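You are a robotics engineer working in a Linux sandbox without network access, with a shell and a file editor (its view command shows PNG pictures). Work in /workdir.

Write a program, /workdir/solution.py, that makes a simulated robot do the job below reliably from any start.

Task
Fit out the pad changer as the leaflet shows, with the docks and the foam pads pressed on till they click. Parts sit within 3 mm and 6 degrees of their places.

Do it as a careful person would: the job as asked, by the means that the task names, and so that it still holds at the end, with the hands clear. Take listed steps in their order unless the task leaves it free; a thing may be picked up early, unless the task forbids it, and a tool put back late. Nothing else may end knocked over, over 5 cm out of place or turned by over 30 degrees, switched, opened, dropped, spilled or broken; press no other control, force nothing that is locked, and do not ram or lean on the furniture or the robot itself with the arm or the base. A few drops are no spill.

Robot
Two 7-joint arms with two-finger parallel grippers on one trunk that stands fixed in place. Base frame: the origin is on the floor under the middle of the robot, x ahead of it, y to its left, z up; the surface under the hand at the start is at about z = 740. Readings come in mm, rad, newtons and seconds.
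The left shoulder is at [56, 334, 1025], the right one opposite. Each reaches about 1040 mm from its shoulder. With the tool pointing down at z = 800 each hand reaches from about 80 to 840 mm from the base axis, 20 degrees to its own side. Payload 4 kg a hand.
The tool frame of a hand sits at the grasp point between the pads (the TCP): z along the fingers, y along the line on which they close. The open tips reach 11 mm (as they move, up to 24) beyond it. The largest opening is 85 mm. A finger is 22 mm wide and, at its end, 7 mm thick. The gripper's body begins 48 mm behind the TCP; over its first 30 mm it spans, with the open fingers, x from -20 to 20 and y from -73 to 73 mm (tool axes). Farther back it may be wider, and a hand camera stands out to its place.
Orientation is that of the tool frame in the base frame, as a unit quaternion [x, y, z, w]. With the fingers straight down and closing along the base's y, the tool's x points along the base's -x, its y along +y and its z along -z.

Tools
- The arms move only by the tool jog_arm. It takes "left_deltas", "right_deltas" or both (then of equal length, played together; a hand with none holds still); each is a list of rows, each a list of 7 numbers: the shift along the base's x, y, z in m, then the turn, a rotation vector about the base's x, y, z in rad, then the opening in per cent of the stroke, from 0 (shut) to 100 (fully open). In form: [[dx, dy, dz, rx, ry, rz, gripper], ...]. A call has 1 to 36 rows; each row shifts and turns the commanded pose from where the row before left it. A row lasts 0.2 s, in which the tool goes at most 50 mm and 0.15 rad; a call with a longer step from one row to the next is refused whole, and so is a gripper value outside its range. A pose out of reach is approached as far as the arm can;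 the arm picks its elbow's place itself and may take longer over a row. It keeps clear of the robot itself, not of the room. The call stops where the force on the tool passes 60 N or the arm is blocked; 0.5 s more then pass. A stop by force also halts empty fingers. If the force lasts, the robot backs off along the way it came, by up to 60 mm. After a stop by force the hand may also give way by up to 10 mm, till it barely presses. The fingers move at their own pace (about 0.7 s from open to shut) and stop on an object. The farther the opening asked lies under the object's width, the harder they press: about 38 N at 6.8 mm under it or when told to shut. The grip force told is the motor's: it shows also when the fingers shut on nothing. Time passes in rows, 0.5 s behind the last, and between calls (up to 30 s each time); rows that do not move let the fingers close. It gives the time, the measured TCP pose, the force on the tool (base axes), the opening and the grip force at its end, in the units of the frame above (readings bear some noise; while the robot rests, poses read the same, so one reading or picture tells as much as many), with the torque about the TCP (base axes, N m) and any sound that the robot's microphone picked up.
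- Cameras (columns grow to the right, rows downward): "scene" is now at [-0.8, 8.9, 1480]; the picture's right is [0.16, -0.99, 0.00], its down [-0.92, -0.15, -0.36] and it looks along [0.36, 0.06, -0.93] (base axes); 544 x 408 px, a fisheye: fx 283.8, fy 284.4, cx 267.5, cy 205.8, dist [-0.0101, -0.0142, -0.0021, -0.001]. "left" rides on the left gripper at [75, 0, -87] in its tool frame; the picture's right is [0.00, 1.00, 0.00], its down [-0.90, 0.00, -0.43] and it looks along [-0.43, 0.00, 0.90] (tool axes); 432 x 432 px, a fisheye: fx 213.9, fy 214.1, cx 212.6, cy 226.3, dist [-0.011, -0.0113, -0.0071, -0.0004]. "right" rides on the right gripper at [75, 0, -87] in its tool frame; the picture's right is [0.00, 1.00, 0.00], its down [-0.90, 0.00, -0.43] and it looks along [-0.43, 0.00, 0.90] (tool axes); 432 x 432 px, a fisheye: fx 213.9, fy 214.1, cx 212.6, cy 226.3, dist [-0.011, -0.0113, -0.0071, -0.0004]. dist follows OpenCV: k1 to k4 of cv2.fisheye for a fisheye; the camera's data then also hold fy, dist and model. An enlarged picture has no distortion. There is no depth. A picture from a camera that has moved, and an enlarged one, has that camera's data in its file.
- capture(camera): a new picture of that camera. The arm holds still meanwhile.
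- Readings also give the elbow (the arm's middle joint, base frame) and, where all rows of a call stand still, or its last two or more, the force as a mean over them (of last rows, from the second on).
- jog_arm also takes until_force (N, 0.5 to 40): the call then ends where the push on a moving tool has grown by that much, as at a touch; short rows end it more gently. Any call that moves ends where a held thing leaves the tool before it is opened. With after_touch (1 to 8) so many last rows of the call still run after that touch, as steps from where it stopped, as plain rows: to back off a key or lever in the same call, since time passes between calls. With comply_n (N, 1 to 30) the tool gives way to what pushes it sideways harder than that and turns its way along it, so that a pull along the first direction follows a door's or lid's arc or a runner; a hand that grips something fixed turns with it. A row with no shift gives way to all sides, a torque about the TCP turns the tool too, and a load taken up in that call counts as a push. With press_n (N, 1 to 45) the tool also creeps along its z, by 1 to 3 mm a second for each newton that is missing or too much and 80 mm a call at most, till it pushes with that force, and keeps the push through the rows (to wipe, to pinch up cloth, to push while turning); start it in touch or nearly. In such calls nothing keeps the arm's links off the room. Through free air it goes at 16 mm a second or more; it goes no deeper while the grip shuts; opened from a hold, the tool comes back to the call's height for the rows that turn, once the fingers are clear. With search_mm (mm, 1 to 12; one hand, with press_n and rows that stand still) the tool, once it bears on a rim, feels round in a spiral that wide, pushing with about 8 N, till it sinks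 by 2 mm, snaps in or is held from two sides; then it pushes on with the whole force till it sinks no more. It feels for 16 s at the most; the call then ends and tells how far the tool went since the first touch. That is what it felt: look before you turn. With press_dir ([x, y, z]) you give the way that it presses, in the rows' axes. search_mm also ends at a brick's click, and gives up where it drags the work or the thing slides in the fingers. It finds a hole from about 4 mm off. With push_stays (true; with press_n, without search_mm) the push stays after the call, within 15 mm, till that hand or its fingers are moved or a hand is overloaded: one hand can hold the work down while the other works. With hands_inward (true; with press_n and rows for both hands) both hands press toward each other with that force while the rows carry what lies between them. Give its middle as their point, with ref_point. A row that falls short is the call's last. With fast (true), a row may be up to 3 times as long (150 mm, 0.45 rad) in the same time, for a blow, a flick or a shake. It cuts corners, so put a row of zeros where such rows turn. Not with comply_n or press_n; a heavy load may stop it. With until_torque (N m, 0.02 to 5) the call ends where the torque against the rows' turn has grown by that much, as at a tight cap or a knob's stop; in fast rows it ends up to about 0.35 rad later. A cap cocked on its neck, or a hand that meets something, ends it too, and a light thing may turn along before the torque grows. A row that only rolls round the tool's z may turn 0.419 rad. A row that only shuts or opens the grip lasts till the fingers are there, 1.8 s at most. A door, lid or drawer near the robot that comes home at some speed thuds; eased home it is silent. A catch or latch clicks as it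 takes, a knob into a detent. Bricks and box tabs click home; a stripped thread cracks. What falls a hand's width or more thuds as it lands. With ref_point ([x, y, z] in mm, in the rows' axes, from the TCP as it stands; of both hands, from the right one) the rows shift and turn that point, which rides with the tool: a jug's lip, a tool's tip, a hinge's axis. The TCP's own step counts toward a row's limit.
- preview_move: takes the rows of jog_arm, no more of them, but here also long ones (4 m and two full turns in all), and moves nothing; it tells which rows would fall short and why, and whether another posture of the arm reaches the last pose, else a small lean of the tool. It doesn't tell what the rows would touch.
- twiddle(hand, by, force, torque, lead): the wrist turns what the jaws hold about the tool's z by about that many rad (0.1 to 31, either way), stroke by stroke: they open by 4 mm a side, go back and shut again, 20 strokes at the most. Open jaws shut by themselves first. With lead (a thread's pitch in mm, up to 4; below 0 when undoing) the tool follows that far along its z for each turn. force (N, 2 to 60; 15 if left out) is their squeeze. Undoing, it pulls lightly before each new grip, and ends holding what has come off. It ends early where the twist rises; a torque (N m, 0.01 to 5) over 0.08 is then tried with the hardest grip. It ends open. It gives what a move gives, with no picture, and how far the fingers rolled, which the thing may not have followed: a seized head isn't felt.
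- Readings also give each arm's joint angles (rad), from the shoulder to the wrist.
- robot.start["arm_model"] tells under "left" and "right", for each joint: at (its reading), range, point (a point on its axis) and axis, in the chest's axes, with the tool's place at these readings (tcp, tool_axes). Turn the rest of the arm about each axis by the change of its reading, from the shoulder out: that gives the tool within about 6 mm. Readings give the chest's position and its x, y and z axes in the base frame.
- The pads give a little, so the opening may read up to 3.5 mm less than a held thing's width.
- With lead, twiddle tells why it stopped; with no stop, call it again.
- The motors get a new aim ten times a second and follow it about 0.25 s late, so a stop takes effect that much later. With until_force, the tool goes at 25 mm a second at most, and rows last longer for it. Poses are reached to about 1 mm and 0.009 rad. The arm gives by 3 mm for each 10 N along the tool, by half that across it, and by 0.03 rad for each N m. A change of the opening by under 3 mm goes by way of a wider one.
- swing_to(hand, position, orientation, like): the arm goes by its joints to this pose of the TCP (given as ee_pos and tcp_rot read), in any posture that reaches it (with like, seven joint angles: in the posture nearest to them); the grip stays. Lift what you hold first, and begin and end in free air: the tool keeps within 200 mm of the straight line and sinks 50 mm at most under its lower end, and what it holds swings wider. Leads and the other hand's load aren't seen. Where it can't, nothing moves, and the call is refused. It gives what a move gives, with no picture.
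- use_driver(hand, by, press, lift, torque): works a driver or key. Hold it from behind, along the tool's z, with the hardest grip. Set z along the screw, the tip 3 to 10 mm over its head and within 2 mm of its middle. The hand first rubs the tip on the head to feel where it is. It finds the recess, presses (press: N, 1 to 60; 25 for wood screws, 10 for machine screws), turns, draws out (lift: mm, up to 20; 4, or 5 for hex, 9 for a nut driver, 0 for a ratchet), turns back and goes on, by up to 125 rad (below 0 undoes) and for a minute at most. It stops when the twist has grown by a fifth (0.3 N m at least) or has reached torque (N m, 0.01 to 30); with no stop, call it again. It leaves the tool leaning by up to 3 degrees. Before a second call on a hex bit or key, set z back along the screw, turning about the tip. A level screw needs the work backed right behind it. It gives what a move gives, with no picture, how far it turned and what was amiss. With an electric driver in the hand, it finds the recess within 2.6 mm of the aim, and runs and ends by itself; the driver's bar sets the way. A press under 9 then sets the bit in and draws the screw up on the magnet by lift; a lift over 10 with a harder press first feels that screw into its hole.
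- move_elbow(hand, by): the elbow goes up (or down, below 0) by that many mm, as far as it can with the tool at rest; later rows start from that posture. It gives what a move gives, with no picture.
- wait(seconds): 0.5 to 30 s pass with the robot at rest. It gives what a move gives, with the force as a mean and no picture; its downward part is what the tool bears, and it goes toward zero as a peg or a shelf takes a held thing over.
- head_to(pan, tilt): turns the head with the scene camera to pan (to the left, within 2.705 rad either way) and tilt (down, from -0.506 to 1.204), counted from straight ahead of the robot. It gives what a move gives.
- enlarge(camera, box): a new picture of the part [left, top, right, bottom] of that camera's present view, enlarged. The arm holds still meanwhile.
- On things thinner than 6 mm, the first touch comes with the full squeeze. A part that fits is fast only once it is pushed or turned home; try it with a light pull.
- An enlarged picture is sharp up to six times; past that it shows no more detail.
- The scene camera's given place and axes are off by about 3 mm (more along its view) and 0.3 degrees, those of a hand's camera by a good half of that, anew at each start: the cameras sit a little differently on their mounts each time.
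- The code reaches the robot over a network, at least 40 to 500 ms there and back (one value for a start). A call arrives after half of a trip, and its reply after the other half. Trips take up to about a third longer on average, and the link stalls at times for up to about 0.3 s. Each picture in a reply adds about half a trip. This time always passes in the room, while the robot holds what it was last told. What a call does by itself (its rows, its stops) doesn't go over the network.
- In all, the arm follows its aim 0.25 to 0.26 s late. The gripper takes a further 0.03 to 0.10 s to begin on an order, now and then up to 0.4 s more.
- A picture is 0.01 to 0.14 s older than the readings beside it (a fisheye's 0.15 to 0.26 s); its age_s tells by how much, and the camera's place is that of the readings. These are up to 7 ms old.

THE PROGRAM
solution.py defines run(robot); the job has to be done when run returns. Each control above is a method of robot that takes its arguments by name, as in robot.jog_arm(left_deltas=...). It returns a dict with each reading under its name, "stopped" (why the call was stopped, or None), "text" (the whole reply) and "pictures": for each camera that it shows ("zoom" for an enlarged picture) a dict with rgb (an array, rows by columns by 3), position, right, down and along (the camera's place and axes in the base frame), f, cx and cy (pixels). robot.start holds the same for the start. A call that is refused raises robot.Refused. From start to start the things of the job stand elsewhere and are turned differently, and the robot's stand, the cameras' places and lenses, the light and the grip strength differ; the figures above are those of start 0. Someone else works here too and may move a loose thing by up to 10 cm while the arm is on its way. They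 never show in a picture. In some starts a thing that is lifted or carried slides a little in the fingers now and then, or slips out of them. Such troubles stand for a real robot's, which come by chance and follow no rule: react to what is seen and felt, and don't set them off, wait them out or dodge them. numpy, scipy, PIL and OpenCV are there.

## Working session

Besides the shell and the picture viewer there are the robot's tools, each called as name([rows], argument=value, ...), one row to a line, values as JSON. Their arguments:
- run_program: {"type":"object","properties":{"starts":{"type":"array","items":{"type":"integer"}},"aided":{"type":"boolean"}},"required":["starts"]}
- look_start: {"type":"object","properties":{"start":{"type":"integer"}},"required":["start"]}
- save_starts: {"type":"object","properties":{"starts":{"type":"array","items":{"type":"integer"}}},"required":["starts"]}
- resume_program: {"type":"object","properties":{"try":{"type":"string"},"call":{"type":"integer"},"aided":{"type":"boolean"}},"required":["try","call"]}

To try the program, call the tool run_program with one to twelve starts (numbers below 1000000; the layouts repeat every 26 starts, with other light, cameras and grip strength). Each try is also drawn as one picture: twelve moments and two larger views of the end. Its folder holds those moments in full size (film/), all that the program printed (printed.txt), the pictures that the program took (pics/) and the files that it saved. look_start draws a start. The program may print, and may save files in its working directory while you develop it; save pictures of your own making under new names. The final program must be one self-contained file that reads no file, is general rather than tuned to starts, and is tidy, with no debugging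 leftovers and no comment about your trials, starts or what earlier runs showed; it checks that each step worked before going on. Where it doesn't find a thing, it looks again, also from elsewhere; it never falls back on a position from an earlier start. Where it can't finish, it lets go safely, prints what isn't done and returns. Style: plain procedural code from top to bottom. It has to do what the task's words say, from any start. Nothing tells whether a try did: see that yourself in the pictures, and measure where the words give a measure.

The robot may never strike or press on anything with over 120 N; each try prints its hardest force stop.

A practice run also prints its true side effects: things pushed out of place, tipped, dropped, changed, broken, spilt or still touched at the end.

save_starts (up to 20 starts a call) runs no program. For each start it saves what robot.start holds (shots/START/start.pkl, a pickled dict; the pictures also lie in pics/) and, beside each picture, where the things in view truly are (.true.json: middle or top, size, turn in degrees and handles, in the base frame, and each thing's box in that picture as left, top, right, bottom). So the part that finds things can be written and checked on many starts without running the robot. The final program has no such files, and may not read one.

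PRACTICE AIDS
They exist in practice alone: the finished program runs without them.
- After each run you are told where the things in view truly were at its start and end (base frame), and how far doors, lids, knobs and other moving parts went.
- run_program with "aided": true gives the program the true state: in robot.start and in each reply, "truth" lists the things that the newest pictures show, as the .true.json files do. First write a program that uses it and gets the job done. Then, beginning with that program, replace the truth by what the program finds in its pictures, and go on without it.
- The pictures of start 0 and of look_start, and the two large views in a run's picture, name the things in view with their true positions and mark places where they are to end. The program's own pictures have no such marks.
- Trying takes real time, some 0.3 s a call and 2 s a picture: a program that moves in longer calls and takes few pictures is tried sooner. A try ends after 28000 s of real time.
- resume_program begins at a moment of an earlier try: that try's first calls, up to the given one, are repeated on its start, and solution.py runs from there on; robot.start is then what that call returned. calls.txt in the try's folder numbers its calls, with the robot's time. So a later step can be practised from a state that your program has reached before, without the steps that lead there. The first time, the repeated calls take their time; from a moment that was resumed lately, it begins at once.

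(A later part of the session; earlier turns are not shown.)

```bash
cd /workdir; ls; wc -l src/*; cat src/a_model.py
```

```text
collect.py
data
dev.py
lib0.py
lib1.py
lib2.py
mont.py
pics
runs
shots
solution.py
src
start0
t_arm.py
t_avg.py
t_cal.py
t_col.py
t_common.py
t_dim.py
t_fitc.py
t_hand.py
t_head.py
t_leaf.py
t_pad.py
t_pad2.py
t_prof.py
t_w2.py
t_white.py
truth.py
v
  177 src/a_model.py
  277 src/b_vision.py
  233 src/c_plan.py
  542 src/d_act.py
 1229 total
"""Fit out the pad changer: docks into the base, backing plates into the docks, pads on top.

Every part is a body of revolution, so its pose is a middle and an axis (pointing to its top).
Poses come from fitting the part's outline to the edges in enlarged pictures. Lengths are in mm.
"""
from types import SimpleNamespace

import cv2
import numpy as np
from scipy.spatial.transform import Rotation

cv2.setNumThreads(1)
UP = np.array([0.0, 0.0, 1.0])


# ---------------------------------------------------------------- the kit

def shape(outer, bore, rims, skin, grip):
    """Describe a part by (radius, height) pairs, with heights counted from its lower end.

    outer, bore: the profile; rims: circles that show as edges, with a weight;
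    skin: circles that have (1) or lack (0) the part's colour; grip: the band the fingers may hold.
    """
    outer, bore = np.array(outer, float), np.array(bore, float)
    height = outer[-1, 1]
    levels = np.arange(-1, round(height * 5) + 2) / 5
    solid = np.where((levels > 0.1) & (levels < height - 0.1), 1, 0)
    walls = [(a, b) for a, b in zip(outer, outer[1:]) if b[1] - a[1] > 2]

    def circles(rows, spacing):
        out = []
        for r, z, value in rows:
            n = max(12, round(2 * np.pi * r / spacing))
            t = (np.arange(n) + 0.5) * 2 * np.pi / n
            out.append(np.stack([r * np.cos(t), r * np.sin(t), z + 0 * t, -np.sin(t), np.cos(t), 0 * t,
                                 value + 0 * t, 2 * np.pi * r / n + 0 * t], 1))
        return np.vstack(out)

    slices = [(np.interp(z, outer[:, 1], outer[:, 0]), z, 0) for z in np.linspace(0, height, round(height / 4) + 1)]
    slices += [(r, z, 0) for r, z in outer] + [(outer[:, 0].max() / 2, grip[1], 0)]
    return dict(height=height, radius=outer[:, 0].max(), walls=walls, grip=np.array(grip) - height / 2,
                outside=np.interp(levels, outer[:, 1], outer[:, 0]) * solid,
                inside=np.interp(levels, bore[:, 1], bore[:, 0]),
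                rims=circles(rims, 1.8), skin=circles(skin, 4), hull=circles(slices, 5)[:, :3])


def dock(height):
    return shape(outer=[(9.3, 0), (10.2, 0.9), (10.2, 11.9), (14, 12), (14, height)],
                 bore=[(6.5, 0), (6.5, height - 1.5), (8, height)],
                 rims=[(10.2, 0.5, 1), (6.5, 0, 1), (14, 12.4, 1), (14, height, 1), (6.5, height - 1.5, 0.7), (7.8, height, 0.3)],
                 skin=[(8.4, 0, 1), (10.2, 6, 1), (12.3, 11.9, 1), (14, 16, 1), (14, height - 4, 1), (11, height, 1)],
                 grip=(12, height))


def plate(r):
    return shape(outer=[(5, 0), (6, 1), (6, 19.9), (11, 20), (r, 24), (r, 33.3), (r - 2, 34), (4, 34.1), (4, 39), (2.5, 42)],
                 bore=[(-1, 0), (-1, 42)],
                 rims=[(5.5, 0.5, 1), (r, 24.3, 1), (r, 33.3, 0.6), (r - 2, 34, 1), (5, 34, 1), (3.2, 41.3, 0.6)],
                 skin=[(6, 8, 0), (r / 2 + 5.5, 22, 1), (r, 26, 1), (r, 30, 1), (r / 2 + 2, 34.1, 0), (4, 37, 1)],
                 grip=(24, 33))


def pad(r):
    return shape(outer=[(r - 1.4, 0), (r - 1.2, 2), (r, 5), (r, 17), (r - 1.3, 20)], bore=[(5, 0), (5, 20)],
                 rims=[(r - 1.4, 0, 0.5), (5, 0, 1), (r - 1.2, 2, 1), (r - 1.3, 20, 1), (5, 20, 1)],
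                 skin=[(r / 2 + 3, 0, 0), (r, 7, 1), (r, 15, 1), (r / 2 + 3, 20, 1)],
                 grip=(4, 18))


SHAPES = {"short dock": dock(30), "tall dock": dock(52), "large plate": plate(25), "small plate": plate(18),
          "blue pad": pad(27), "green pad": pad(27), "red pad": pad(20), "purple pad": pad(20)}
# Hue (degrees), its tolerance and the least saturation of the coloured parts.
HUES = {"large plate": (47, 16, 0.45), "small plate": (47, 16, 0.45), "blue pad": (212, 18, 0.5),
        "green pad": (140, 30, 0.3), "red pad": (2, 18, 0.45), "purple pad": (277, 24, 0.3)}

# The kit board, in a frame at the middle of the base's top face: x away from the label, y to the left.
BOARD_X, BOARD_Y, BOARD_Z, TABLE_Z = (-85, 175), 390, -18, -28
BASE_X, BASE_Y = 40, 135
HOLES = [(8, 99), (8, 33), (8, -33), (8, -99)]
HOLE_RADIUS = 10.6
# Holders on the board: x, y, radius, height.
HOLDERS = [(120, 135, 11.5, 22), (120, 50, 11.5, 22), (120, -40, 11.5, 22), (120, -115, 11.5, 22),
           (115, 335, 15.7, 14), (115, 270, 15.7, 14), (-15, 330, 15.7, 14), (-15, 200, 15.7, 14),
           (120, -250, 2.5, 8), (120, -335, 2.5, 8), (-5, -210, 2.5, 8), (-5, -310, 2.5, 8)]
BOARD_COLOUR = np.array([76, 88, 100])
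LEAFLET_Y, LEAFLET_HEIGHT, LEAFLET_LEAN = 212, 302, 0.5

# The leaflet's steps in their order. Each seat: part, hole (from the left), height of the part's
# middle over the base, how deep it goes in, and whether it clicks.
STEPS = [[("short dock", 0, 3, 12, True), ("short dock", 2, 3, 12, True)],
         [("tall dock", 1, 14, 12, True), ("tall dock", 3, 14, 12, True)],
         [("large plate", 0, 19, 20, False), ("large plate", 2, 19, 20, False)],
         [("small plate", 1, 41, 20, False), ("small plate", 3, 41, 20, False)],
         [("blue pad", 0, 42, 8, True), ("green pad", 2, 42, 8, True)],
         [("purple pad", 1, 64, 8, True), ("red pad", 3, 64, 8, True)]]


def unit(v):
    return v / (np.linalg.norm(v, axis=-1, keepdims=True) + 1e-12)


def turned(rotvec):
    return Rotation.from_rotvec(rotvec).as_matrix()


def angle(a, b):
    return np.degrees(np.arccos(np.clip(a @ b, -1, 1)))


def frame_about(axis, toward):
    """Columns x, y, z with z along the axis and x as near to `toward` as it can be."""
    x = unit(toward - (toward @ axis) * axis + [1e-7, 2e-7, 3e-7])
    x = unit(x - (x @ axis) * axis)
    return np.stack([x, np.cross(axis, x), axis], 1)


def surface(kind, middle, axis):
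    """Points all over a part."""
    form = SHAPES[kind]
    return middle + (form["hull"] - UP * form["height"] / 2) @ frame_about(axis, np.ones(3)).T


def outline(kind, middle, axis, eye, layer="rims"):
    """The points of a part's edges (or skin) seen from an eye: places, directions, values, lengths."""
    form = SHAPES[kind]
    foot = middle - axis * form["height"] / 2
    frame = frame_about(axis, eye - foot)
    local_eye = (eye - foot) @ frame
    rows = [form[layer]]
    for (r0, z0), (r1, z1) in form["walls"] if layer == "rims" else []:
        cos = (r0 + (r1 - r0) * (local_eye[2] - z0) / (z1 - z0)) / (local_eye[0] + 1e-6)
        if abs(cos) < 0.97:
            length = np.hypot(r1 - r0, z1 - z0)
            n = round(length / 1.8)
            share = (np.arange(n)[:, None] + 0.5) / n
            for sin in (np.sqrt(1 - cos ** 2), -np.sqrt(1 - cos ** 2)):
                run = np.array([(r1 - r0) * cos, (r1 - r0) * sin, z1 - z0])
                rows.append(np.hstack([[r0 * cos, r0 * sin, z0] + share * run,
                                       np.tile([*run / length, 1, length / n], (n, 1))]))
    rows = np.vstack(rows)
    ahead = np.array([0.8, 1.6, 2.8, 4.5, 7, 10, 13, 16, 20, 24, 28, 33, 38, 44])
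    probes = rows[:, None, :3] + ahead[:, None] * unit(local_eye - rows[:, :3])[:, None]
    level = np.clip(np.round(probes[..., 2] * 5).astype(int) + 1, 0, len(form["outside"]) - 1)
    radius = np.hypot(probes[..., 0], probes[..., 1])
    rows = rows[~((radius < form["outside"][level] - 0.1) & (radius > form["inside"][level] + 0.1)).any(1)]
    return foot + rows[:, :3] @ frame.T, rows[:, 3:6] @ frame.T, rows[:, 6], rows[:, 7]


def line(a, b, spacing):
    a, b = np.array(a, float), np.array(b, float)
    n = round(np.linalg.norm(b - a) / spacing)
    return [[*(a + (b - a) * (i + 0.5) / n), *unit(b - a)] for i in range(n)]


def board_outline():
    """The edges of the base and the board that show from above: places and directions."""
    rows = []
    for (x0, x1), y, z, spacing in (((-BASE_X, BASE_X), BASE_Y, 0, 5), (BOARD_X, BOARD_Y, BOARD_Z, 10)):
        corners = [[x0, -y, z], [x1, -y, z], [x1, y, z], [x0, y, z], [x0, -y, z]]
        for a, b in zip(corners, corners[1:]):
            rows += line(a, b, spacing)
    circles = [(x, y, 0, HOLE_RADIUS) for x, y in HOLES]
    circles += [(x, y, BOARD_Z + height, r - wall) for x, y, r, height in HOLDERS if r > 5 for wall in (0, 5)]
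    for x, y, z, r in circles:
        rows += [[x + r * np.cos(t), y + r * np.sin(t), z, -np.sin(t), np.cos(t), 0] for t in np.arange(24) * np.pi / 12]
    return np.array(rows)[:, :3], np.array(rows)[:, 3:]


def leaflet_outline():
    """The leaflet's border and panel lines, from the middle of its lower edge."""
    up, left = np.array([np.sin(LEAFLET_LEAN), 0, np.cos(LEAFLET_LEAN)]), np.array([0, 1.0, 0])
    rows = []
    for v in (0, 96, 184, 272, LEAFLET_HEIGHT):
        rows += line(v * up - LEAFLET_Y * left, v * up + LEAFLET_Y * left, 8)
    for u in (-LEAFLET_Y, -67.5, 67.5, LEAFLET_Y):
        rows += line(u * left, u * left + 272 * up, 8)
    return np.array(rows)[:, :3], np.array(rows)[:, 3:]
```

```bash
cd /workdir; cat src/b_vision.py
```

```text
# ---------------------------------------------------------------- pictures

def make_view(picture, fix, gain):
    """Prepare an enlarged picture, allowing for the camera's error (shift and turn, in its axes) and cast."""
    tone = cv2.GaussianBlur(16 * np.sqrt(picture["rgb"].astype(np.float32) + 6), (0, 0), 0.8)
    view = dict(rgb=(picture["rgb"] * gain).astype(np.float32), tone=tone, fingers=None,
                f=picture["f"], centre=np.array([picture["cx"], picture["cy"]]),
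                told_eye=np.array(picture["position"], float),
                told_axes=np.stack([picture[k] for k in ("right", "down", "along")], 1),
                dx=cv2.Scharr(tone, -1, 1, 0) / 32, dy=cv2.Scharr(tone, -1, 0, 1) / 32)
    return correct(view, fix)


def correct(view, fix):
    view["fix"] = fix
    view["eye"] = view["told_eye"] + view["told_axes"] @ fix[:3]
    view["axes"] = view["told_axes"] @ turned(fix[3:])
    return view


def project(view, points):
    q = (points - view["eye"]) @ view["axes"]
    return q[..., :2] / np.maximum(q[..., 2:], 1) * view["f"] + view["centre"]


def sample(image, pixels):
    pixels = pixels.astype(np.float32)
    return cv2.remap(image, pixels[..., 0], pixels[..., 1], cv2.INTER_LINEAR, borderMode=cv2.BORDER_REPLICATE)


def in_sight(view, points):
    """Which points lie inside the picture and are not hidden by the hand's own fingers."""
    pixels = project(view, points)
    seen = ((pixels > 2) & (pixels < np.array(view["rgb"].shape[1::-1]) - 3)).all(-1)
    if view["fingers"]:
        tcp, rotation, boxes = view["fingers"]
        start = (view["eye"] - tcp) @ rotation
        ray = (points - view["eye"]) @ rotation + 1e-9
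        cuts = (boxes[:, :, None] - start) / ray
        enter, leave = cuts.min(1).max(-1), cuts.max(1).min(-1)
        seen &= ~((enter < leave) & (enter < 1) & (leave > 0)).any(0)
    return seen


def colour_match(rgb, kind):
    """How well each pixel has the part's colour, from 0 to 1."""
    hue, saturation, value = np.moveaxis(cv2.cvtColor(rgb, cv2.COLOR_RGB2HSV), -1, 0)
    if kind == "short dock":
        return np.clip((88 - value) / 25, 0, 1) * np.clip((25 - saturation * value) / 8, 0, 1)
    if kind == "tall dock":
        return np.clip((value - 65) / 40, 0, 1) * np.clip((0.21 - saturation) / 0.07, 0, 1)
    middle, spread, least = HUES[kind]
    off = abs((hue - middle + 180) % 360 - 180)
    return np.clip((spread - off) / 5, 0, 1) * np.clip((saturation - least) / 0.1, 0, 1) * np.clip(value / 15 - 1, 0, 1)


def match_edges(view, points, directions, sigma):
    """Seek an edge across each point, about sigma away at most.

    Gives the direction of the search, the distance to the edge, how well it fits, and the share of
    the point's length that the picture shows.
    """
    rays = points - view["eye"]
    across = np.cross(directions, unit(rays))
    shown = np.linalg.norm(across, axis=1) * in_sight(view, points)
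    across = unit(across)
    pixels = project(view, points)
    tangent = unit(project(view, points + 0.1 * directions) - pixels)
    normal = tangent[:, ::-1] * [-1, 1]
    scale = ((project(view, points + across) - pixels) * normal).sum(1) + 1e-9
    width = max(sigma * np.median(abs(scale)), 1.0)
    steps = np.arange(-int(2 * width) - 4, int(2 * width) + 5)
    grid = pixels[:, None] + steps[:, None] * normal[:, None]
    dx, dy = sample(view["dx"], grid), sample(view["dy"], grid)
    nx, ny = normal.astype(np.float32).T[:, :, None, None]
    strength = np.sqrt(((dx * nx + dy * ny) ** 2).sum(-1))
    slant = np.sqrt(((dy * nx - dx * ny) ** 2).sum(-1))
    nearby = cv2.dilate(strength, np.ones((1, 7), np.uint8))
    fit = strength ** 2 / (strength ** 2 + 1.2 + 6 * slant ** 2) * np.minimum(1, 2 * strength / (nearby + 1e-6))
    before, here, after = strength[:, :-2], strength[:, 1:-1], strength[:, 2:]
    peak = (here >= before) & (here > after)
    offset = steps[1:-1] + np.where(peak, (after - before) / (4 * here - 2 * before - 2 * after + 1e-6), 0)
    fit = fit[:, 1:-1] * peak * np.exp(-0.5 * (offset / width) ** 2)
    best = np.arange(len(points)), fit.argmax(1)
    return across, offset[best] / scale, fit[best], shown


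def pixel_weight(view, place):
    """The weight of one edge point: the inverse square of its expected error."""
    return 1 / (0.3 ** 2 + (np.linalg.norm(place - view["eye"]) / view["f"]) ** 2)


def score_part(kind, middle, axis, view):
    """How well a pose explains a picture, from 0 to 1: by its edges of every direction, and by its colour."""
    points, directions, weights, lengths = outline(kind, middle, axis, view["eye"])
    across, _, fit, shown = match_edges(view, points, directions, 0.5)
    weights = weights * lengths
    ways = (across @ view["axes"][:, :2] @ [np.cos(np.arange(6) * np.pi / 6), np.sin(np.arange(6) * np.pi / 6)]) ** 4
    shares = (fit * shown * weights) @ ways / np.maximum((shown * weights) @ ways, 0.5 * weights @ ways)
    edges = np.sqrt(shares.mean() * shares.min())
    points, _, coloured, _ = outline(kind, middle, axis, view["eye"], "skin")
    seen = in_sight(view, points)
    if not (seen & (coloured == 1)).any():
        return 0.0
    match = colour_match(sample(view["rgb"], project(view, points)[None]), kind)[0]
    wrong = abs(match - coloured)
    return edges * min(1.0, 1.15 - wrong[seen].mean()) * min(1.0, 1.5 - 1.5 * wrong[seen & (coloured == 1)].mean())


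def fit_part(kind, middle, axis, view, prior=None, sigmas=(2.8, 2, 1.4, 1, 0.7, 0.5)):
    """Move a pose onto the edges in a view. prior(middle, axis) gives extra (row, value) equations."""
    for sigma in sigmas:
        points, directions, weights, _ = outline(kind, middle, axis, view["eye"])
        across, miss, fit, shown = match_edges(view, points, directions, sigma)
        slope = np.hstack([across, np.cross(points - middle, across)])
        weights = weights * fit * shown * pixel_weight(view, middle) * 0.2
        matrix, vector = np.diag([0.02] * 3 + [30.0] * 3) + slope.T * weights @ slope, slope.T @ (weights * miss)
        for row, value in prior(middle, axis) if prior else []:
            matrix += np.outer(row, row)
            vector += row * value
        step = np.linalg.solve(matrix, vector)
        middle, axis = middle + step[:3], turned(step[3:]) @ axis
    return dict(kind=kind, middle=middle, axis=axis, ray=unit(middle - view["eye"]), score=score_part(kind, middle, axis, view))


def flatten(view, place, frame, half, step):
    """Redraw a picture on a plane through a place; gives its colours and the run of its edges."""
    u, v = (np.arange(-round(h / step), round(h / step) + 1) * step for h in half)
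    grid = place + u[:, None, None] * frame[:, 0] + v[None, :, None] * frame[:, 1]
    pixels = project(view, grid)
    blur = 0.35 * step * view["f"] / np.linalg.norm(place - view["eye"])
    tone = sample(cv2.GaussianBlur(view["tone"], (0, 0), blur), pixels)
    du, dv = cv2.Scharr(tone, -1, 0, 1) / 32, cv2.Scharr(tone, -1, 1, 0) / 32
    energy = (du ** 2 + dv ** 2).sum(-1)
    runs = np.stack([(dv ** 2 - du ** 2).sum(-1), -2 * (du * dv).sum(-1)], -1)
    runs /= (0.7 * energy + 0.3 * cv2.dilate(energy, np.ones((3, 3))) + 5)[..., None]
    runs *= ((pixels > 0) & (pixels < view["rgb"].shape[1::-1])).all(-1)[..., None]
    return grid, sample(view["rgb"], pixels), cv2.GaussianBlur(runs, (0, 0), 0.7)


def on_plane(view, place, frame, points):
    """Where points appear on that plane."""
    eye, rays = (view["eye"] - place) @ frame, (points - view["eye"]) @ frame
    return eye[:2] - rays[:, :2] * eye[2] / rays[:, 2:]


def stamp(template, spots, values, step):
    """Add values to a template whose middle is the plane's origin."""
    cells = np.round(spots / step).astype(int) + np.array(template.shape[:2]) // 2
    inside = ((cells >= 0) & (cells < template.shape[:2])).all(1)
    np.add.at(template, tuple(cells[inside].T), values[inside])


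def stamp_edges(template, view, place, frame, points, directions, weights, step):
    spots = on_plane(view, place, frame, points)
    run = on_plane(view, place, frame, points + directions) - spots
    weights = weights * np.linalg.norm(run, axis=1)
    double = 2 * np.arctan2(run[:, 1], run[:, 0])
    values = np.stack([np.cos(double), np.sin(double)], 1) * weights[:, None] / (weights.sum() + 1e-9)
    stamp(template[..., :2], spots, values, step)


def sphere(count):
    """Directions spread evenly all round, with straight up and down among them."""
    z = np.linspace(1, -1, count)
    t = np.arange(count) * np.pi * (3 - np.sqrt(5))
    return np.stack([np.sqrt(1 - z ** 2) * np.cos(t), np.sqrt(1 - z ** 2) * np.sin(t), z], 1)


def guesses(kind, view, place, half, axes, normal=None, spots=1, each=4):
    """Slide the part's outline over a picture, for each axis; gives the best poses at the best spots."""
    step = 1.3
    frame = frame_about(unit(view["eye"] - place) if normal is None else normal, np.array([1.0, 0, 0]))
    slant = abs(unit(view["eye"] - place) @ frame[:, 2])
    rim = round(np.hypot(SHAPES[kind]["radius"], SHAPES[kind]["height"] / 2) / slant / step) + 2
    grid, rgb, runs = flatten(view, place, frame, np.array(half) + rim * step, step)
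    colour = colour_match(rgb, kind).astype(np.float32)
    area = cv2.blur(colour, (rim, rim))[rim:-rim, rim:-rim] > 0.12
    if not area.any():
        return []
    (u0, u1), (v0, v1) = ((k.min(), k.max() + 1) for k in np.nonzero(area))
    field = np.dstack([runs, colour - 0.5])[u0:u1 + 2 * rim, v0:v1 + 2 * rim]
    grid = grid[u0 + rim:u1 + rim, v0 + rim:v1 + rim]
    maps = []
    for axis in axes:
        template = np.zeros((2 * rim + 1, 2 * rim + 1, 3), np.float32)
        points, directions, weights, lengths = outline(kind, place, axis, view["eye"])
        stamp_edges(template, view, place, frame, points, directions, weights * lengths * in_sight(view, points), step)
        points, _, coloured, _ = outline(kind, place, axis, view["eye"], "skin")
        stamp(template[..., 2], on_plane(view, place, frame, points), (coloured - 0.5) * 0.8 / max(len(points), 1), step)
        maps.append(cv2.matchTemplate(field, template, cv2.TM_CCORR))
    maps = np.array(maps)
    best, found = maps.max(0), []
    for _ in range(spots):
        u, v = np.unravel_index(best.argmax(), best.shape)
        if found and best[u, v] < 0.35:
            break
        near = slice(max(u - 8, 0), u + 9), slice(max(v - 8, 0), v + 9)
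        local = maps[:, near[0], near[1]].reshape(len(axes), -1)
        peaks, poses = local.max(1), []
        for _ in range(each):
            k = peaks.argmax()
            poses.append((grid[near].reshape(-1, 3)[local[k].argmax()], axes[k]))
            peaks[axes @ axes[k] > 0.93] = -1
        found.append(poses)
        best[max(u - 14, 0):u + 15, max(v - 14, 0):v + 15] = -1
    return found


def best_fit(kind, poses, view, prior=None):
    """Fit from each pose, then from poses like the best fit, as long as that improves it."""
    best = dict(score=0)
    for _ in range(4):
        fits = [fit_part(kind, middle, axis, view, prior) for middle, axis in poses]
        before, best = best["score"], max(fits + [best], key=lambda part: part["score"])
        if best["score"] < max(before + 0.015, 0.25):
            break
        middle, axis = best["middle"], best["axis"]
        level, across, _ = frame_about(axis, best["ray"]).T
        poses = [(middle + axis * shift, axis * end) for shift in (-12, -6, 0, 6, 12) for end in (1, -1)]
        poses += [(middle, turned(0.22 * way) @ axis) for way in (level, -level, across, -across)]
        poses += [(middle + best["ray"] * shift, axis) for shift in (-8, 8)]
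        poses += [(middle, 2 * (axis @ best["ray"]) * best["ray"] - axis), (middle, UP)]
    return best


def spot_fixture(model, view, place, half):
    """The rough pose (origin, heading) of the board or the leaflet, up to `half` away from a place."""
    step, frame = 3.0, np.eye(3)
    points, directions = model
    turns = [turned(UP * heading) for heading in np.radians(np.arange(-20, 20.1, 1))]
    rim = np.ceil(np.max([abs(on_plane(view, place, frame, place + points @ t.T)).max(0) for t in turns], 0) / step)
    grid, _, runs = flatten(view, place, frame, half + rim * step, step)
    found = []
    for turn in turns:
        template = np.zeros((*(2 * rim.astype(int) + 1), 2), np.float32)
        stamp_edges(template, view, place, frame, place + points @ turn.T, directions @ turn.T, np.ones(len(points)), step)
        _, score, _, (v, u) = cv2.minMaxLoc(cv2.matchTemplate(runs, template, cv2.TM_CCORR))
        found.append((score, grid[u + int(rim[0]), v + int(rim[1])], np.arctan2(turn[1, 0], turn[0, 0])))
    return np.append(*max(found, key=lambda entry: entry[0])[1:])


def fit_fixture(model, stand, slack, views, camera_slack=(1e-3, 1e-6), sigmas=(5, 4, 3, 2, 1.5, 1, 0.7, 0.5, 0.4, 0.4)):
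    """Fit a fixture's stand (origin and heading) and one camera's error to its views, each within its slack.

    Gives the stand, the camera's error and the share of the edges that were found.
    """
    places, runs = model
    slack = np.concatenate([slack, np.repeat(camera_slack, 3)])
    expected = values = np.concatenate([stand, views[0]["fix"]])
    for sigma in sigmas:
        matrix, vector = np.diag(1 / slack ** 2), (expected - values) / slack ** 2
        turn, hits, total = turned(UP * values[3]), 0, 1e-9
        points = values[:3] + places @ turn.T
        for view in views:
            correct(view, values[4:])
            across, miss, fit, shown = match_edges(view, points, runs @ turn.T, sigma)
            slope = np.hstack([across, np.cross(points - values[:3], across)[:, 2:], -across @ view["told_axes"],
                               -np.cross(points - view["eye"], across) @ view["told_axes"]])
            weights = fit * shown * pixel_weight(view, values[:3]) * 0.3
            matrix += slope.T * weights @ slope
            vector += slope.T @ (weights * miss)
            hits, total = hits + (fit * shown).sum(), total + shown.sum()
        values = values + np.linalg.solve(matrix, vector)
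    for view in views:
        correct(view, values[4:])
    return values[:4], values[4:], hits / total


def colour_gain(views, stand):
    """The factors for red, green and blue that give the board its proper colour."""
    x, y = np.meshgrid([-60, 60, 80, 150], np.arange(-360, 361, 10))
    points = stand[:3] + np.stack([x.ravel(), y.ravel(), np.full(x.size, BOARD_Z)], 1) @ turned(UP * stand[3]).T
    colours = [sample(view["rgb"], project(view, points)[None])[0, in_sight(view, points)] for view in views]
    return BOARD_COLOUR / np.maximum(np.median(np.vstack(colours), 0), 1)
```

```bash
cd /workdir; cat src/c_plan.py
```

```text
# ---------------------------------------------------------------- the hand and the room around it
# A pose of a hand is [x, y, z, yaw, lean along x, lean along y]; straight lines between poses keep the wrist's winding.
# A hold is the middle and the axis of a part in the tool's frame.

SIDE = {"left": 1, "right": -1}
FINGERS_DOWN = np.diag([-1.0, 1.0, -1.0])
RISE = np.array([0, 0, 1.0, 0, 0, 0])
STROKE, GAP_MARGIN, LOOK_HEIGHT = 85, 12, 75
MAP_CORNER, MAP_SIZE = np.array([-420, -760]), (900, 1520)
# Room kept round the hand, sideways and below, and the cost of a pose that lacks it.
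MARGINS = [(1, 1, np.inf), (3, 2, 5), (6, 3, 2), (11, 3, 0.7)]


def rotation_of(pose):
    return turned([pose[5], -pose[4], 0]) @ turned(UP * pose[3]) @ FINGERS_DOWN


def pose_of(tcp, rotation, near_yaw):
    lean = unit(rotation[:2, 2]) * np.arccos(np.clip(-rotation[2, 2], -1, 1))
    flat = turned([-lean[1], lean[0], 0]) @ rotation @ FINGERS_DOWN
    yaw = near_yaw + (np.arctan2(flat[1, 0], flat[0, 0]) - near_yaw + np.pi) % (2 * np.pi) - np.pi
    return np.array([*tcp, yaw, *lean])


def is_near(a, b, distance, turn):
    return np.linalg.norm(a[:3] - b[:3]) < distance and np.linalg.norm(a[3:] - b[3:]) < turn


def fingertip(gap):
    """How far the fingers reach beyond the TCP at an opening."""
    return 11 + 57.15 * (np.sqrt(1 - (gap / 114.3 - 0.0997) ** 2) - 0.765)


def hand_boxes(gap):
    """The fingers, the gripper's body, the wrist and the cameras, as boxes in the tool's frame."""
    half, tip = gap / 2, fingertip(gap)
    finger = np.array([[[-11, half, tip - 38], [11, half + 7, tip]],
                       [[-8, half + 7, tip - 38], [8, half + 15, tip - 9]],
                       [[-20, half, tip - 58], [20, half + 33, tip - 33]]])
    return np.vstack([finger, finger[:, ::-1] * [1, -1, 1],
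                      [[[-20, -73, -100], [20, 73, -45]], [[-46, -46, -340], [46, 46, -78]],
                       [[40, -22, -125], [100, 22, -68]], [[0, -50, -200], [85, 50, -140]]]])


def hand_points(gap):
    points = []
    for box in hand_boxes(gap):
        spacing = 4 if box[:, 2].max() > 0 else 9 if box[:, 2].max() > -70 else 16
        counts = np.ceil(abs(box[1] - box[0]) / spacing).astype(int) + 1
        cells = np.indices(counts).reshape(3, -1).T / (counts - 1)
        points.append(box[0] + (box[1] - box[0]) * cells[((cells == 0) | (cells == 1)).any(1)])
    return np.vstack(points)


def strain(hand, tcp, rotations):
    """What it costs the arm to take each pose (infinite if out of reach), and the yaw that its wrist would have."""
    side, fingers = SIDE[hand], rotations[:, :, 2]
    arm = tcp - 309.5 * fingers - [58, 332 * side, 1025]
    length = np.linalg.norm(arm, axis=1)
    along, outward = unit(arm), np.array([0, 0.3 * side, 1])
    cos = np.clip((420.8 ** 2 - 314.3 ** 2 + length ** 2) / (2 * 420.8 * length), -1, 1)[:, None]
    forearm = unit(arm - 420.8 * (cos * along + np.sqrt(1 - cos ** 2) * unit(outward - (along @ outward)[:, None] * along)))
    bend = np.arccos(np.clip((forearm * fingers).sum(1), -1, 1))
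    hinge = unit(np.cross(forearm, fingers))
    twist = np.arccos(np.clip((hinge * unit(np.cross(outward, along))).sum(1), -1, 1))
    roll = side * np.arctan2(-(hinge * rotations[:, :, 0]).sum(1), (hinge * rotations[:, :, 1]).sum(1)) % (2 * np.pi)
    tilt = np.arccos(np.clip(-fingers[:, 2], -1, 1))
    cost = ((tilt / 0.55) ** 2 + (np.maximum(length - 630, 0) / 40) ** 2 + (np.maximum(330 - length, 0) / 40) ** 2
            + (np.maximum(bend - 1.7, 0) / 0.15) ** 2 + (np.maximum(0.5 - bend, 0) / 0.15) ** 2
            + (twist / 1.3) ** 4 + ((roll - np.pi) / 2.4) ** 6 + 0.1 * roll)
    beyond = (length > 712) | (length < 250) | (bend > 2) | (abs(roll - np.pi) > 2.9) | (tilt > 1.3)
    return np.where(beyond, np.inf, cost), np.arctan2(-hinge[:, 0], hinge[:, 1]) + side * roll


def on_board(job, local):
    return job.board[:3] + np.array(local, float) @ turned(UP * job.board[3]).T


def map_cells(job, points):
    """The map's cells under points, and the points' heights over the table."""
    local = (points - job.board[:3]) @ turned(UP * job.board[3])
    cells = np.clip(np.round(local[..., :2] - MAP_CORNER).astype(int), 0, np.array(MAP_SIZE) - 1)
    return (cells[..., 0], cells[..., 1]), local[..., 2] - TABLE_Z


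def map_fixtures(job):
    """Map the heights over the table of what parts rest on (ground) and of all that stays put (fixtures)."""
    x, y = np.indices(MAP_SIZE) + MAP_CORNER[:, None, None]
    ground = np.where((x >= BOARD_X[0]) & (x <= BOARD_X[1]) & (abs(y) <= BOARD_Y), BOARD_Z - TABLE_Z, 0)
    ground[(abs(x) <= BASE_X) & (abs(y) <= BASE_Y)] = -TABLE_Z
    cleats = (abs(x) <= BASE_X + 10) & (abs(y) <= BASE_Y + 10)
    fixtures = np.maximum(ground, cleats * (BOARD_Z - TABLE_Z + 8))
    for hx, hy, r, height in HOLDERS:
        fixtures[(x - hx) ** 2 + (y - hy) ** 2 <= r ** 2] = BOARD_Z - TABLE_Z + height
    # The table beyond the board's ends holds other things, which the hand passes high above.
    fixtures[(y < -BOARD_Y - 100) | (y > BOARD_Y + 190)] = 255
    if job.leaflet is not None:
        foot, heading = (job.leaflet[:3] - job.board[:3]) @ turned(UP * job.board[3]), job.leaflet[3] - job.board[3]
        behind = (x - foot[0]) * np.cos(heading) + (y - foot[1]) * np.sin(heading)
        beside = (y - foot[1]) * np.cos(heading) - (x - foot[0]) * np.sin(heading)
        ramp = np.clip((behind + 2) / np.tan(LEAFLET_LEAN), 0, 255) * (abs(beside) <= LEAFLET_Y + 3)
        fixtures = np.maximum(fixtures, ramp)
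    job.ground, job.fixtures = ground.astype(np.uint8), fixtures.astype(np.uint8)


def map_room(job, without=None):
    """Map the fixtures and all parts but one, grown by each margin."""
    heights = job.fixtures.copy()
    for part in job.loose + [seat for seat in job.seats if seat["filled"]]:
        if part is not without:
            (u, v), z = map_cells(job, surface(part["kind"], part["middle"], part["axis"]))
            layers = np.zeros_like(heights)
            for level in np.arange(z.max() - 0.5, max(z.min(), 0), -2)[::-1]:
                corners = cv2.convexHull(np.stack([v, u], 1)[z >= level].astype(np.int32))
                cv2.fillConvexPoly(layers, corners, int(min(level + 2, z.max() + 0.5)))
            heights = np.maximum(heights, layers)
    job.room = [cv2.dilate(heights, cv2.getStructuringElement(cv2.MORPH_ELLIPSE, (2 * side + 1,) * 2))
                for side, _, _ in MARGINS]


def crowding(job, points):
    """What it costs to have each set of points so near to other things (infinite if they would touch)."""
    cells, z = map_cells(job, points)
    cost = np.zeros(len(points))
    for heights, (_, below, price) in zip(job.room[::-1], MARGINS[::-1]):
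        cost[(z < heights[cells] + float(below)).any(1)] = price
    return cost


def route(job, start, goal, points):
    """The corners of a way that keeps the given points of the tool well over everything."""
    poses = np.linspace(start, goal, 2 + int(np.linalg.norm((goal - start) * [1, 1, 0, 120, 150, 150]) / 12))
    cells, z = map_cells(job, np.array([[*pose[:2], 0] + points @ rotation_of(pose).T for pose in poses]))
    level = (job.room[-1][cells] - z).max() + 18
    return [pose + RISE * max(level - pose[2], 0) for pose in (start, goal)] + [goal]


def resting(job, kind, slack):
    """Equations for a part that lies on the ground."""
    def prior(middle, axis):
        cells, z = map_cells(job, surface(kind, middle, axis))
        return [(RISE / slack, np.clip((job.ground[cells] - z).max(), -6, 6) / slack)]
    return prior


def pinched(tcp, rotation):
    """Equations for a part that is centred and squared by the fingers."""
    across = rotation[:, 1]
    return lambda middle, axis: [(np.array([*across * 2, 0, 0, 0]), 2 * across @ (tcp - middle)),
                                 (np.array([0, 0, 0, *np.cross(axis, across) * 80]), -80 * across @ axis)]


# ---------------------------------------------------------------- choosing grasps

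def width(kind):
    return 2 * SHAPES[kind]["radius"]


def holds(kind):
    """The ways to hold a part across its width, each with the cost of a slight grip."""
    low, high = SHAPES[kind]["grip"]
    band, tip = np.arange(low + 0.5, high), fingertip(width(kind))
    spots = [(low + high) / 2] + [high - inset for inset in (4, 10) if high - inset > (low + high) / 2 + 3]
    found = []
    for slant in np.radians(np.arange(-168, 181, 12)):
        axis = np.array([np.sin(slant), 0, -np.cos(slant)])
        for spot in spots:
            for depth in (5, 8, 13):
                middle = UP * (tip - depth) - axis * spot
                x, _, z = (middle + band[:, None] * axis).T
                gripped = ((abs(x) < 10) & (z < tip - 1.5)).sum()
                if gripped >= 7:
                    found.append(((middle, axis), 0.25 * max(min(len(band), 18) - gripped, 0) + 0.12 * (13 - depth)))
    return found


def stances(job, hand, hold, points, middle, axis, rolls=24):
    """The poses in which a hand has its part at a given place, as (cost, pose), the cheapest first."""
    toward = UP if abs(axis[2]) < 0.99 else on_board(job, [1, 0, 0]) - job.board[:3]
    spins = turned(np.outer(np.arange(rolls) * 2 * np.pi / rolls, UP))
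    rotations = frame_about(axis, toward) @ spins @ frame_about(hold[1], np.cross([0, 1, 0], hold[1])).T
    tcps = middle - rotations @ hold[0]
    cost, yaws = strain(hand, tcps, rotations)
    cost += (rotations[:, 2, 1] / 0.25) ** 2
    open_ones = np.nonzero(cost < 25)[0]
    cost = cost[open_ones] + crowding(job, tcps[open_ones, None] + points @ rotations[open_ones].transpose(0, 2, 1))
    return [(cost[i], pose_of(tcps[k], rotations[k], yaws[k]))
            for i, k in zip(np.argsort(cost), open_ones[np.argsort(cost)]) if cost[i] < np.inf]


def finger_sweep(kind):
    """The hand's points, both shut on a part and open round it."""
    shut = hand_points(width(kind))
    return np.vstack([hand_points(width(kind) + GAP_MARGIN), shut[shut[:, 2] > 5]])


def plans(job, part, goals):
    """The ways to pick a part up and bring it to one of the goals, the cheapest first."""
    points, found = finger_sweep(part["kind"]), []
    for hand in SIDE:
        here = job.pose[hand]
        near = np.linalg.norm(here[:3] - part["middle"]) < 200
        for hold, price in holds(part["kind"]):
            picks = stances(job, hand, hold, points, part["middle"], part["axis"])
            for goal in goals if picks else []:
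                ends = stances(job, hand, hold, points, goal["middle"], goal["axis"])[:4]
                for cost, pick in picks[:6]:
                    cost += price + goal.get("price", 0) + (min(4 * abs(pick - here)[3:].sum(), 2) if near else 2)
                    cost += 4 * sum(is_near(pick, other, 12, 0.35) for other in job.failed)
                    found += [dict(cost=cost + more + 0.25 * abs(end[3] - pick[3]), hand=hand, hold=hold,
                                   pick=pick, end=end, goal=goal) for more, end in ends]
    return sorted(found, key=lambda plan: plan["cost"])


def set_downs(job, kind):
    """Poses in which a part can be left on a free patch of the table, in front of the board."""
    patches = [on_board(job, [x, y, TABLE_Z]) for x in (-150, -185) for y in range(-240, 241, 30)]
    ring = np.array([[r * np.cos(t), r * np.sin(t), 4] for r in range(0, 121, 15) for t in np.arange(0, 6.28, 0.2)])

    def drawback(patch):
        cells, _ = map_cells(job, patch + ring)
        taken = np.linalg.norm(ring[job.room[-1][cells] > 12], axis=1)
        return abs(patch[1]) - 6 * taken.min(initial=110)

    patch, goals = min(patches, key=drawback), []
    tilts = (np.pi / 2, 1.05) if "plate" in kind else (np.pi / 2,)
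    for axis in [UP] + [np.array([np.sin(t) * np.cos(h), np.sin(t) * np.sin(h), np.cos(t)])
                        for t in tilts for h in np.arange(8) * np.pi / 4]:
        middle = patch - UP * surface(kind, np.zeros(3), axis)[:, 2].min()
        goals.append(dict(kind=kind, middle=middle, axis=axis))
    return goals
```

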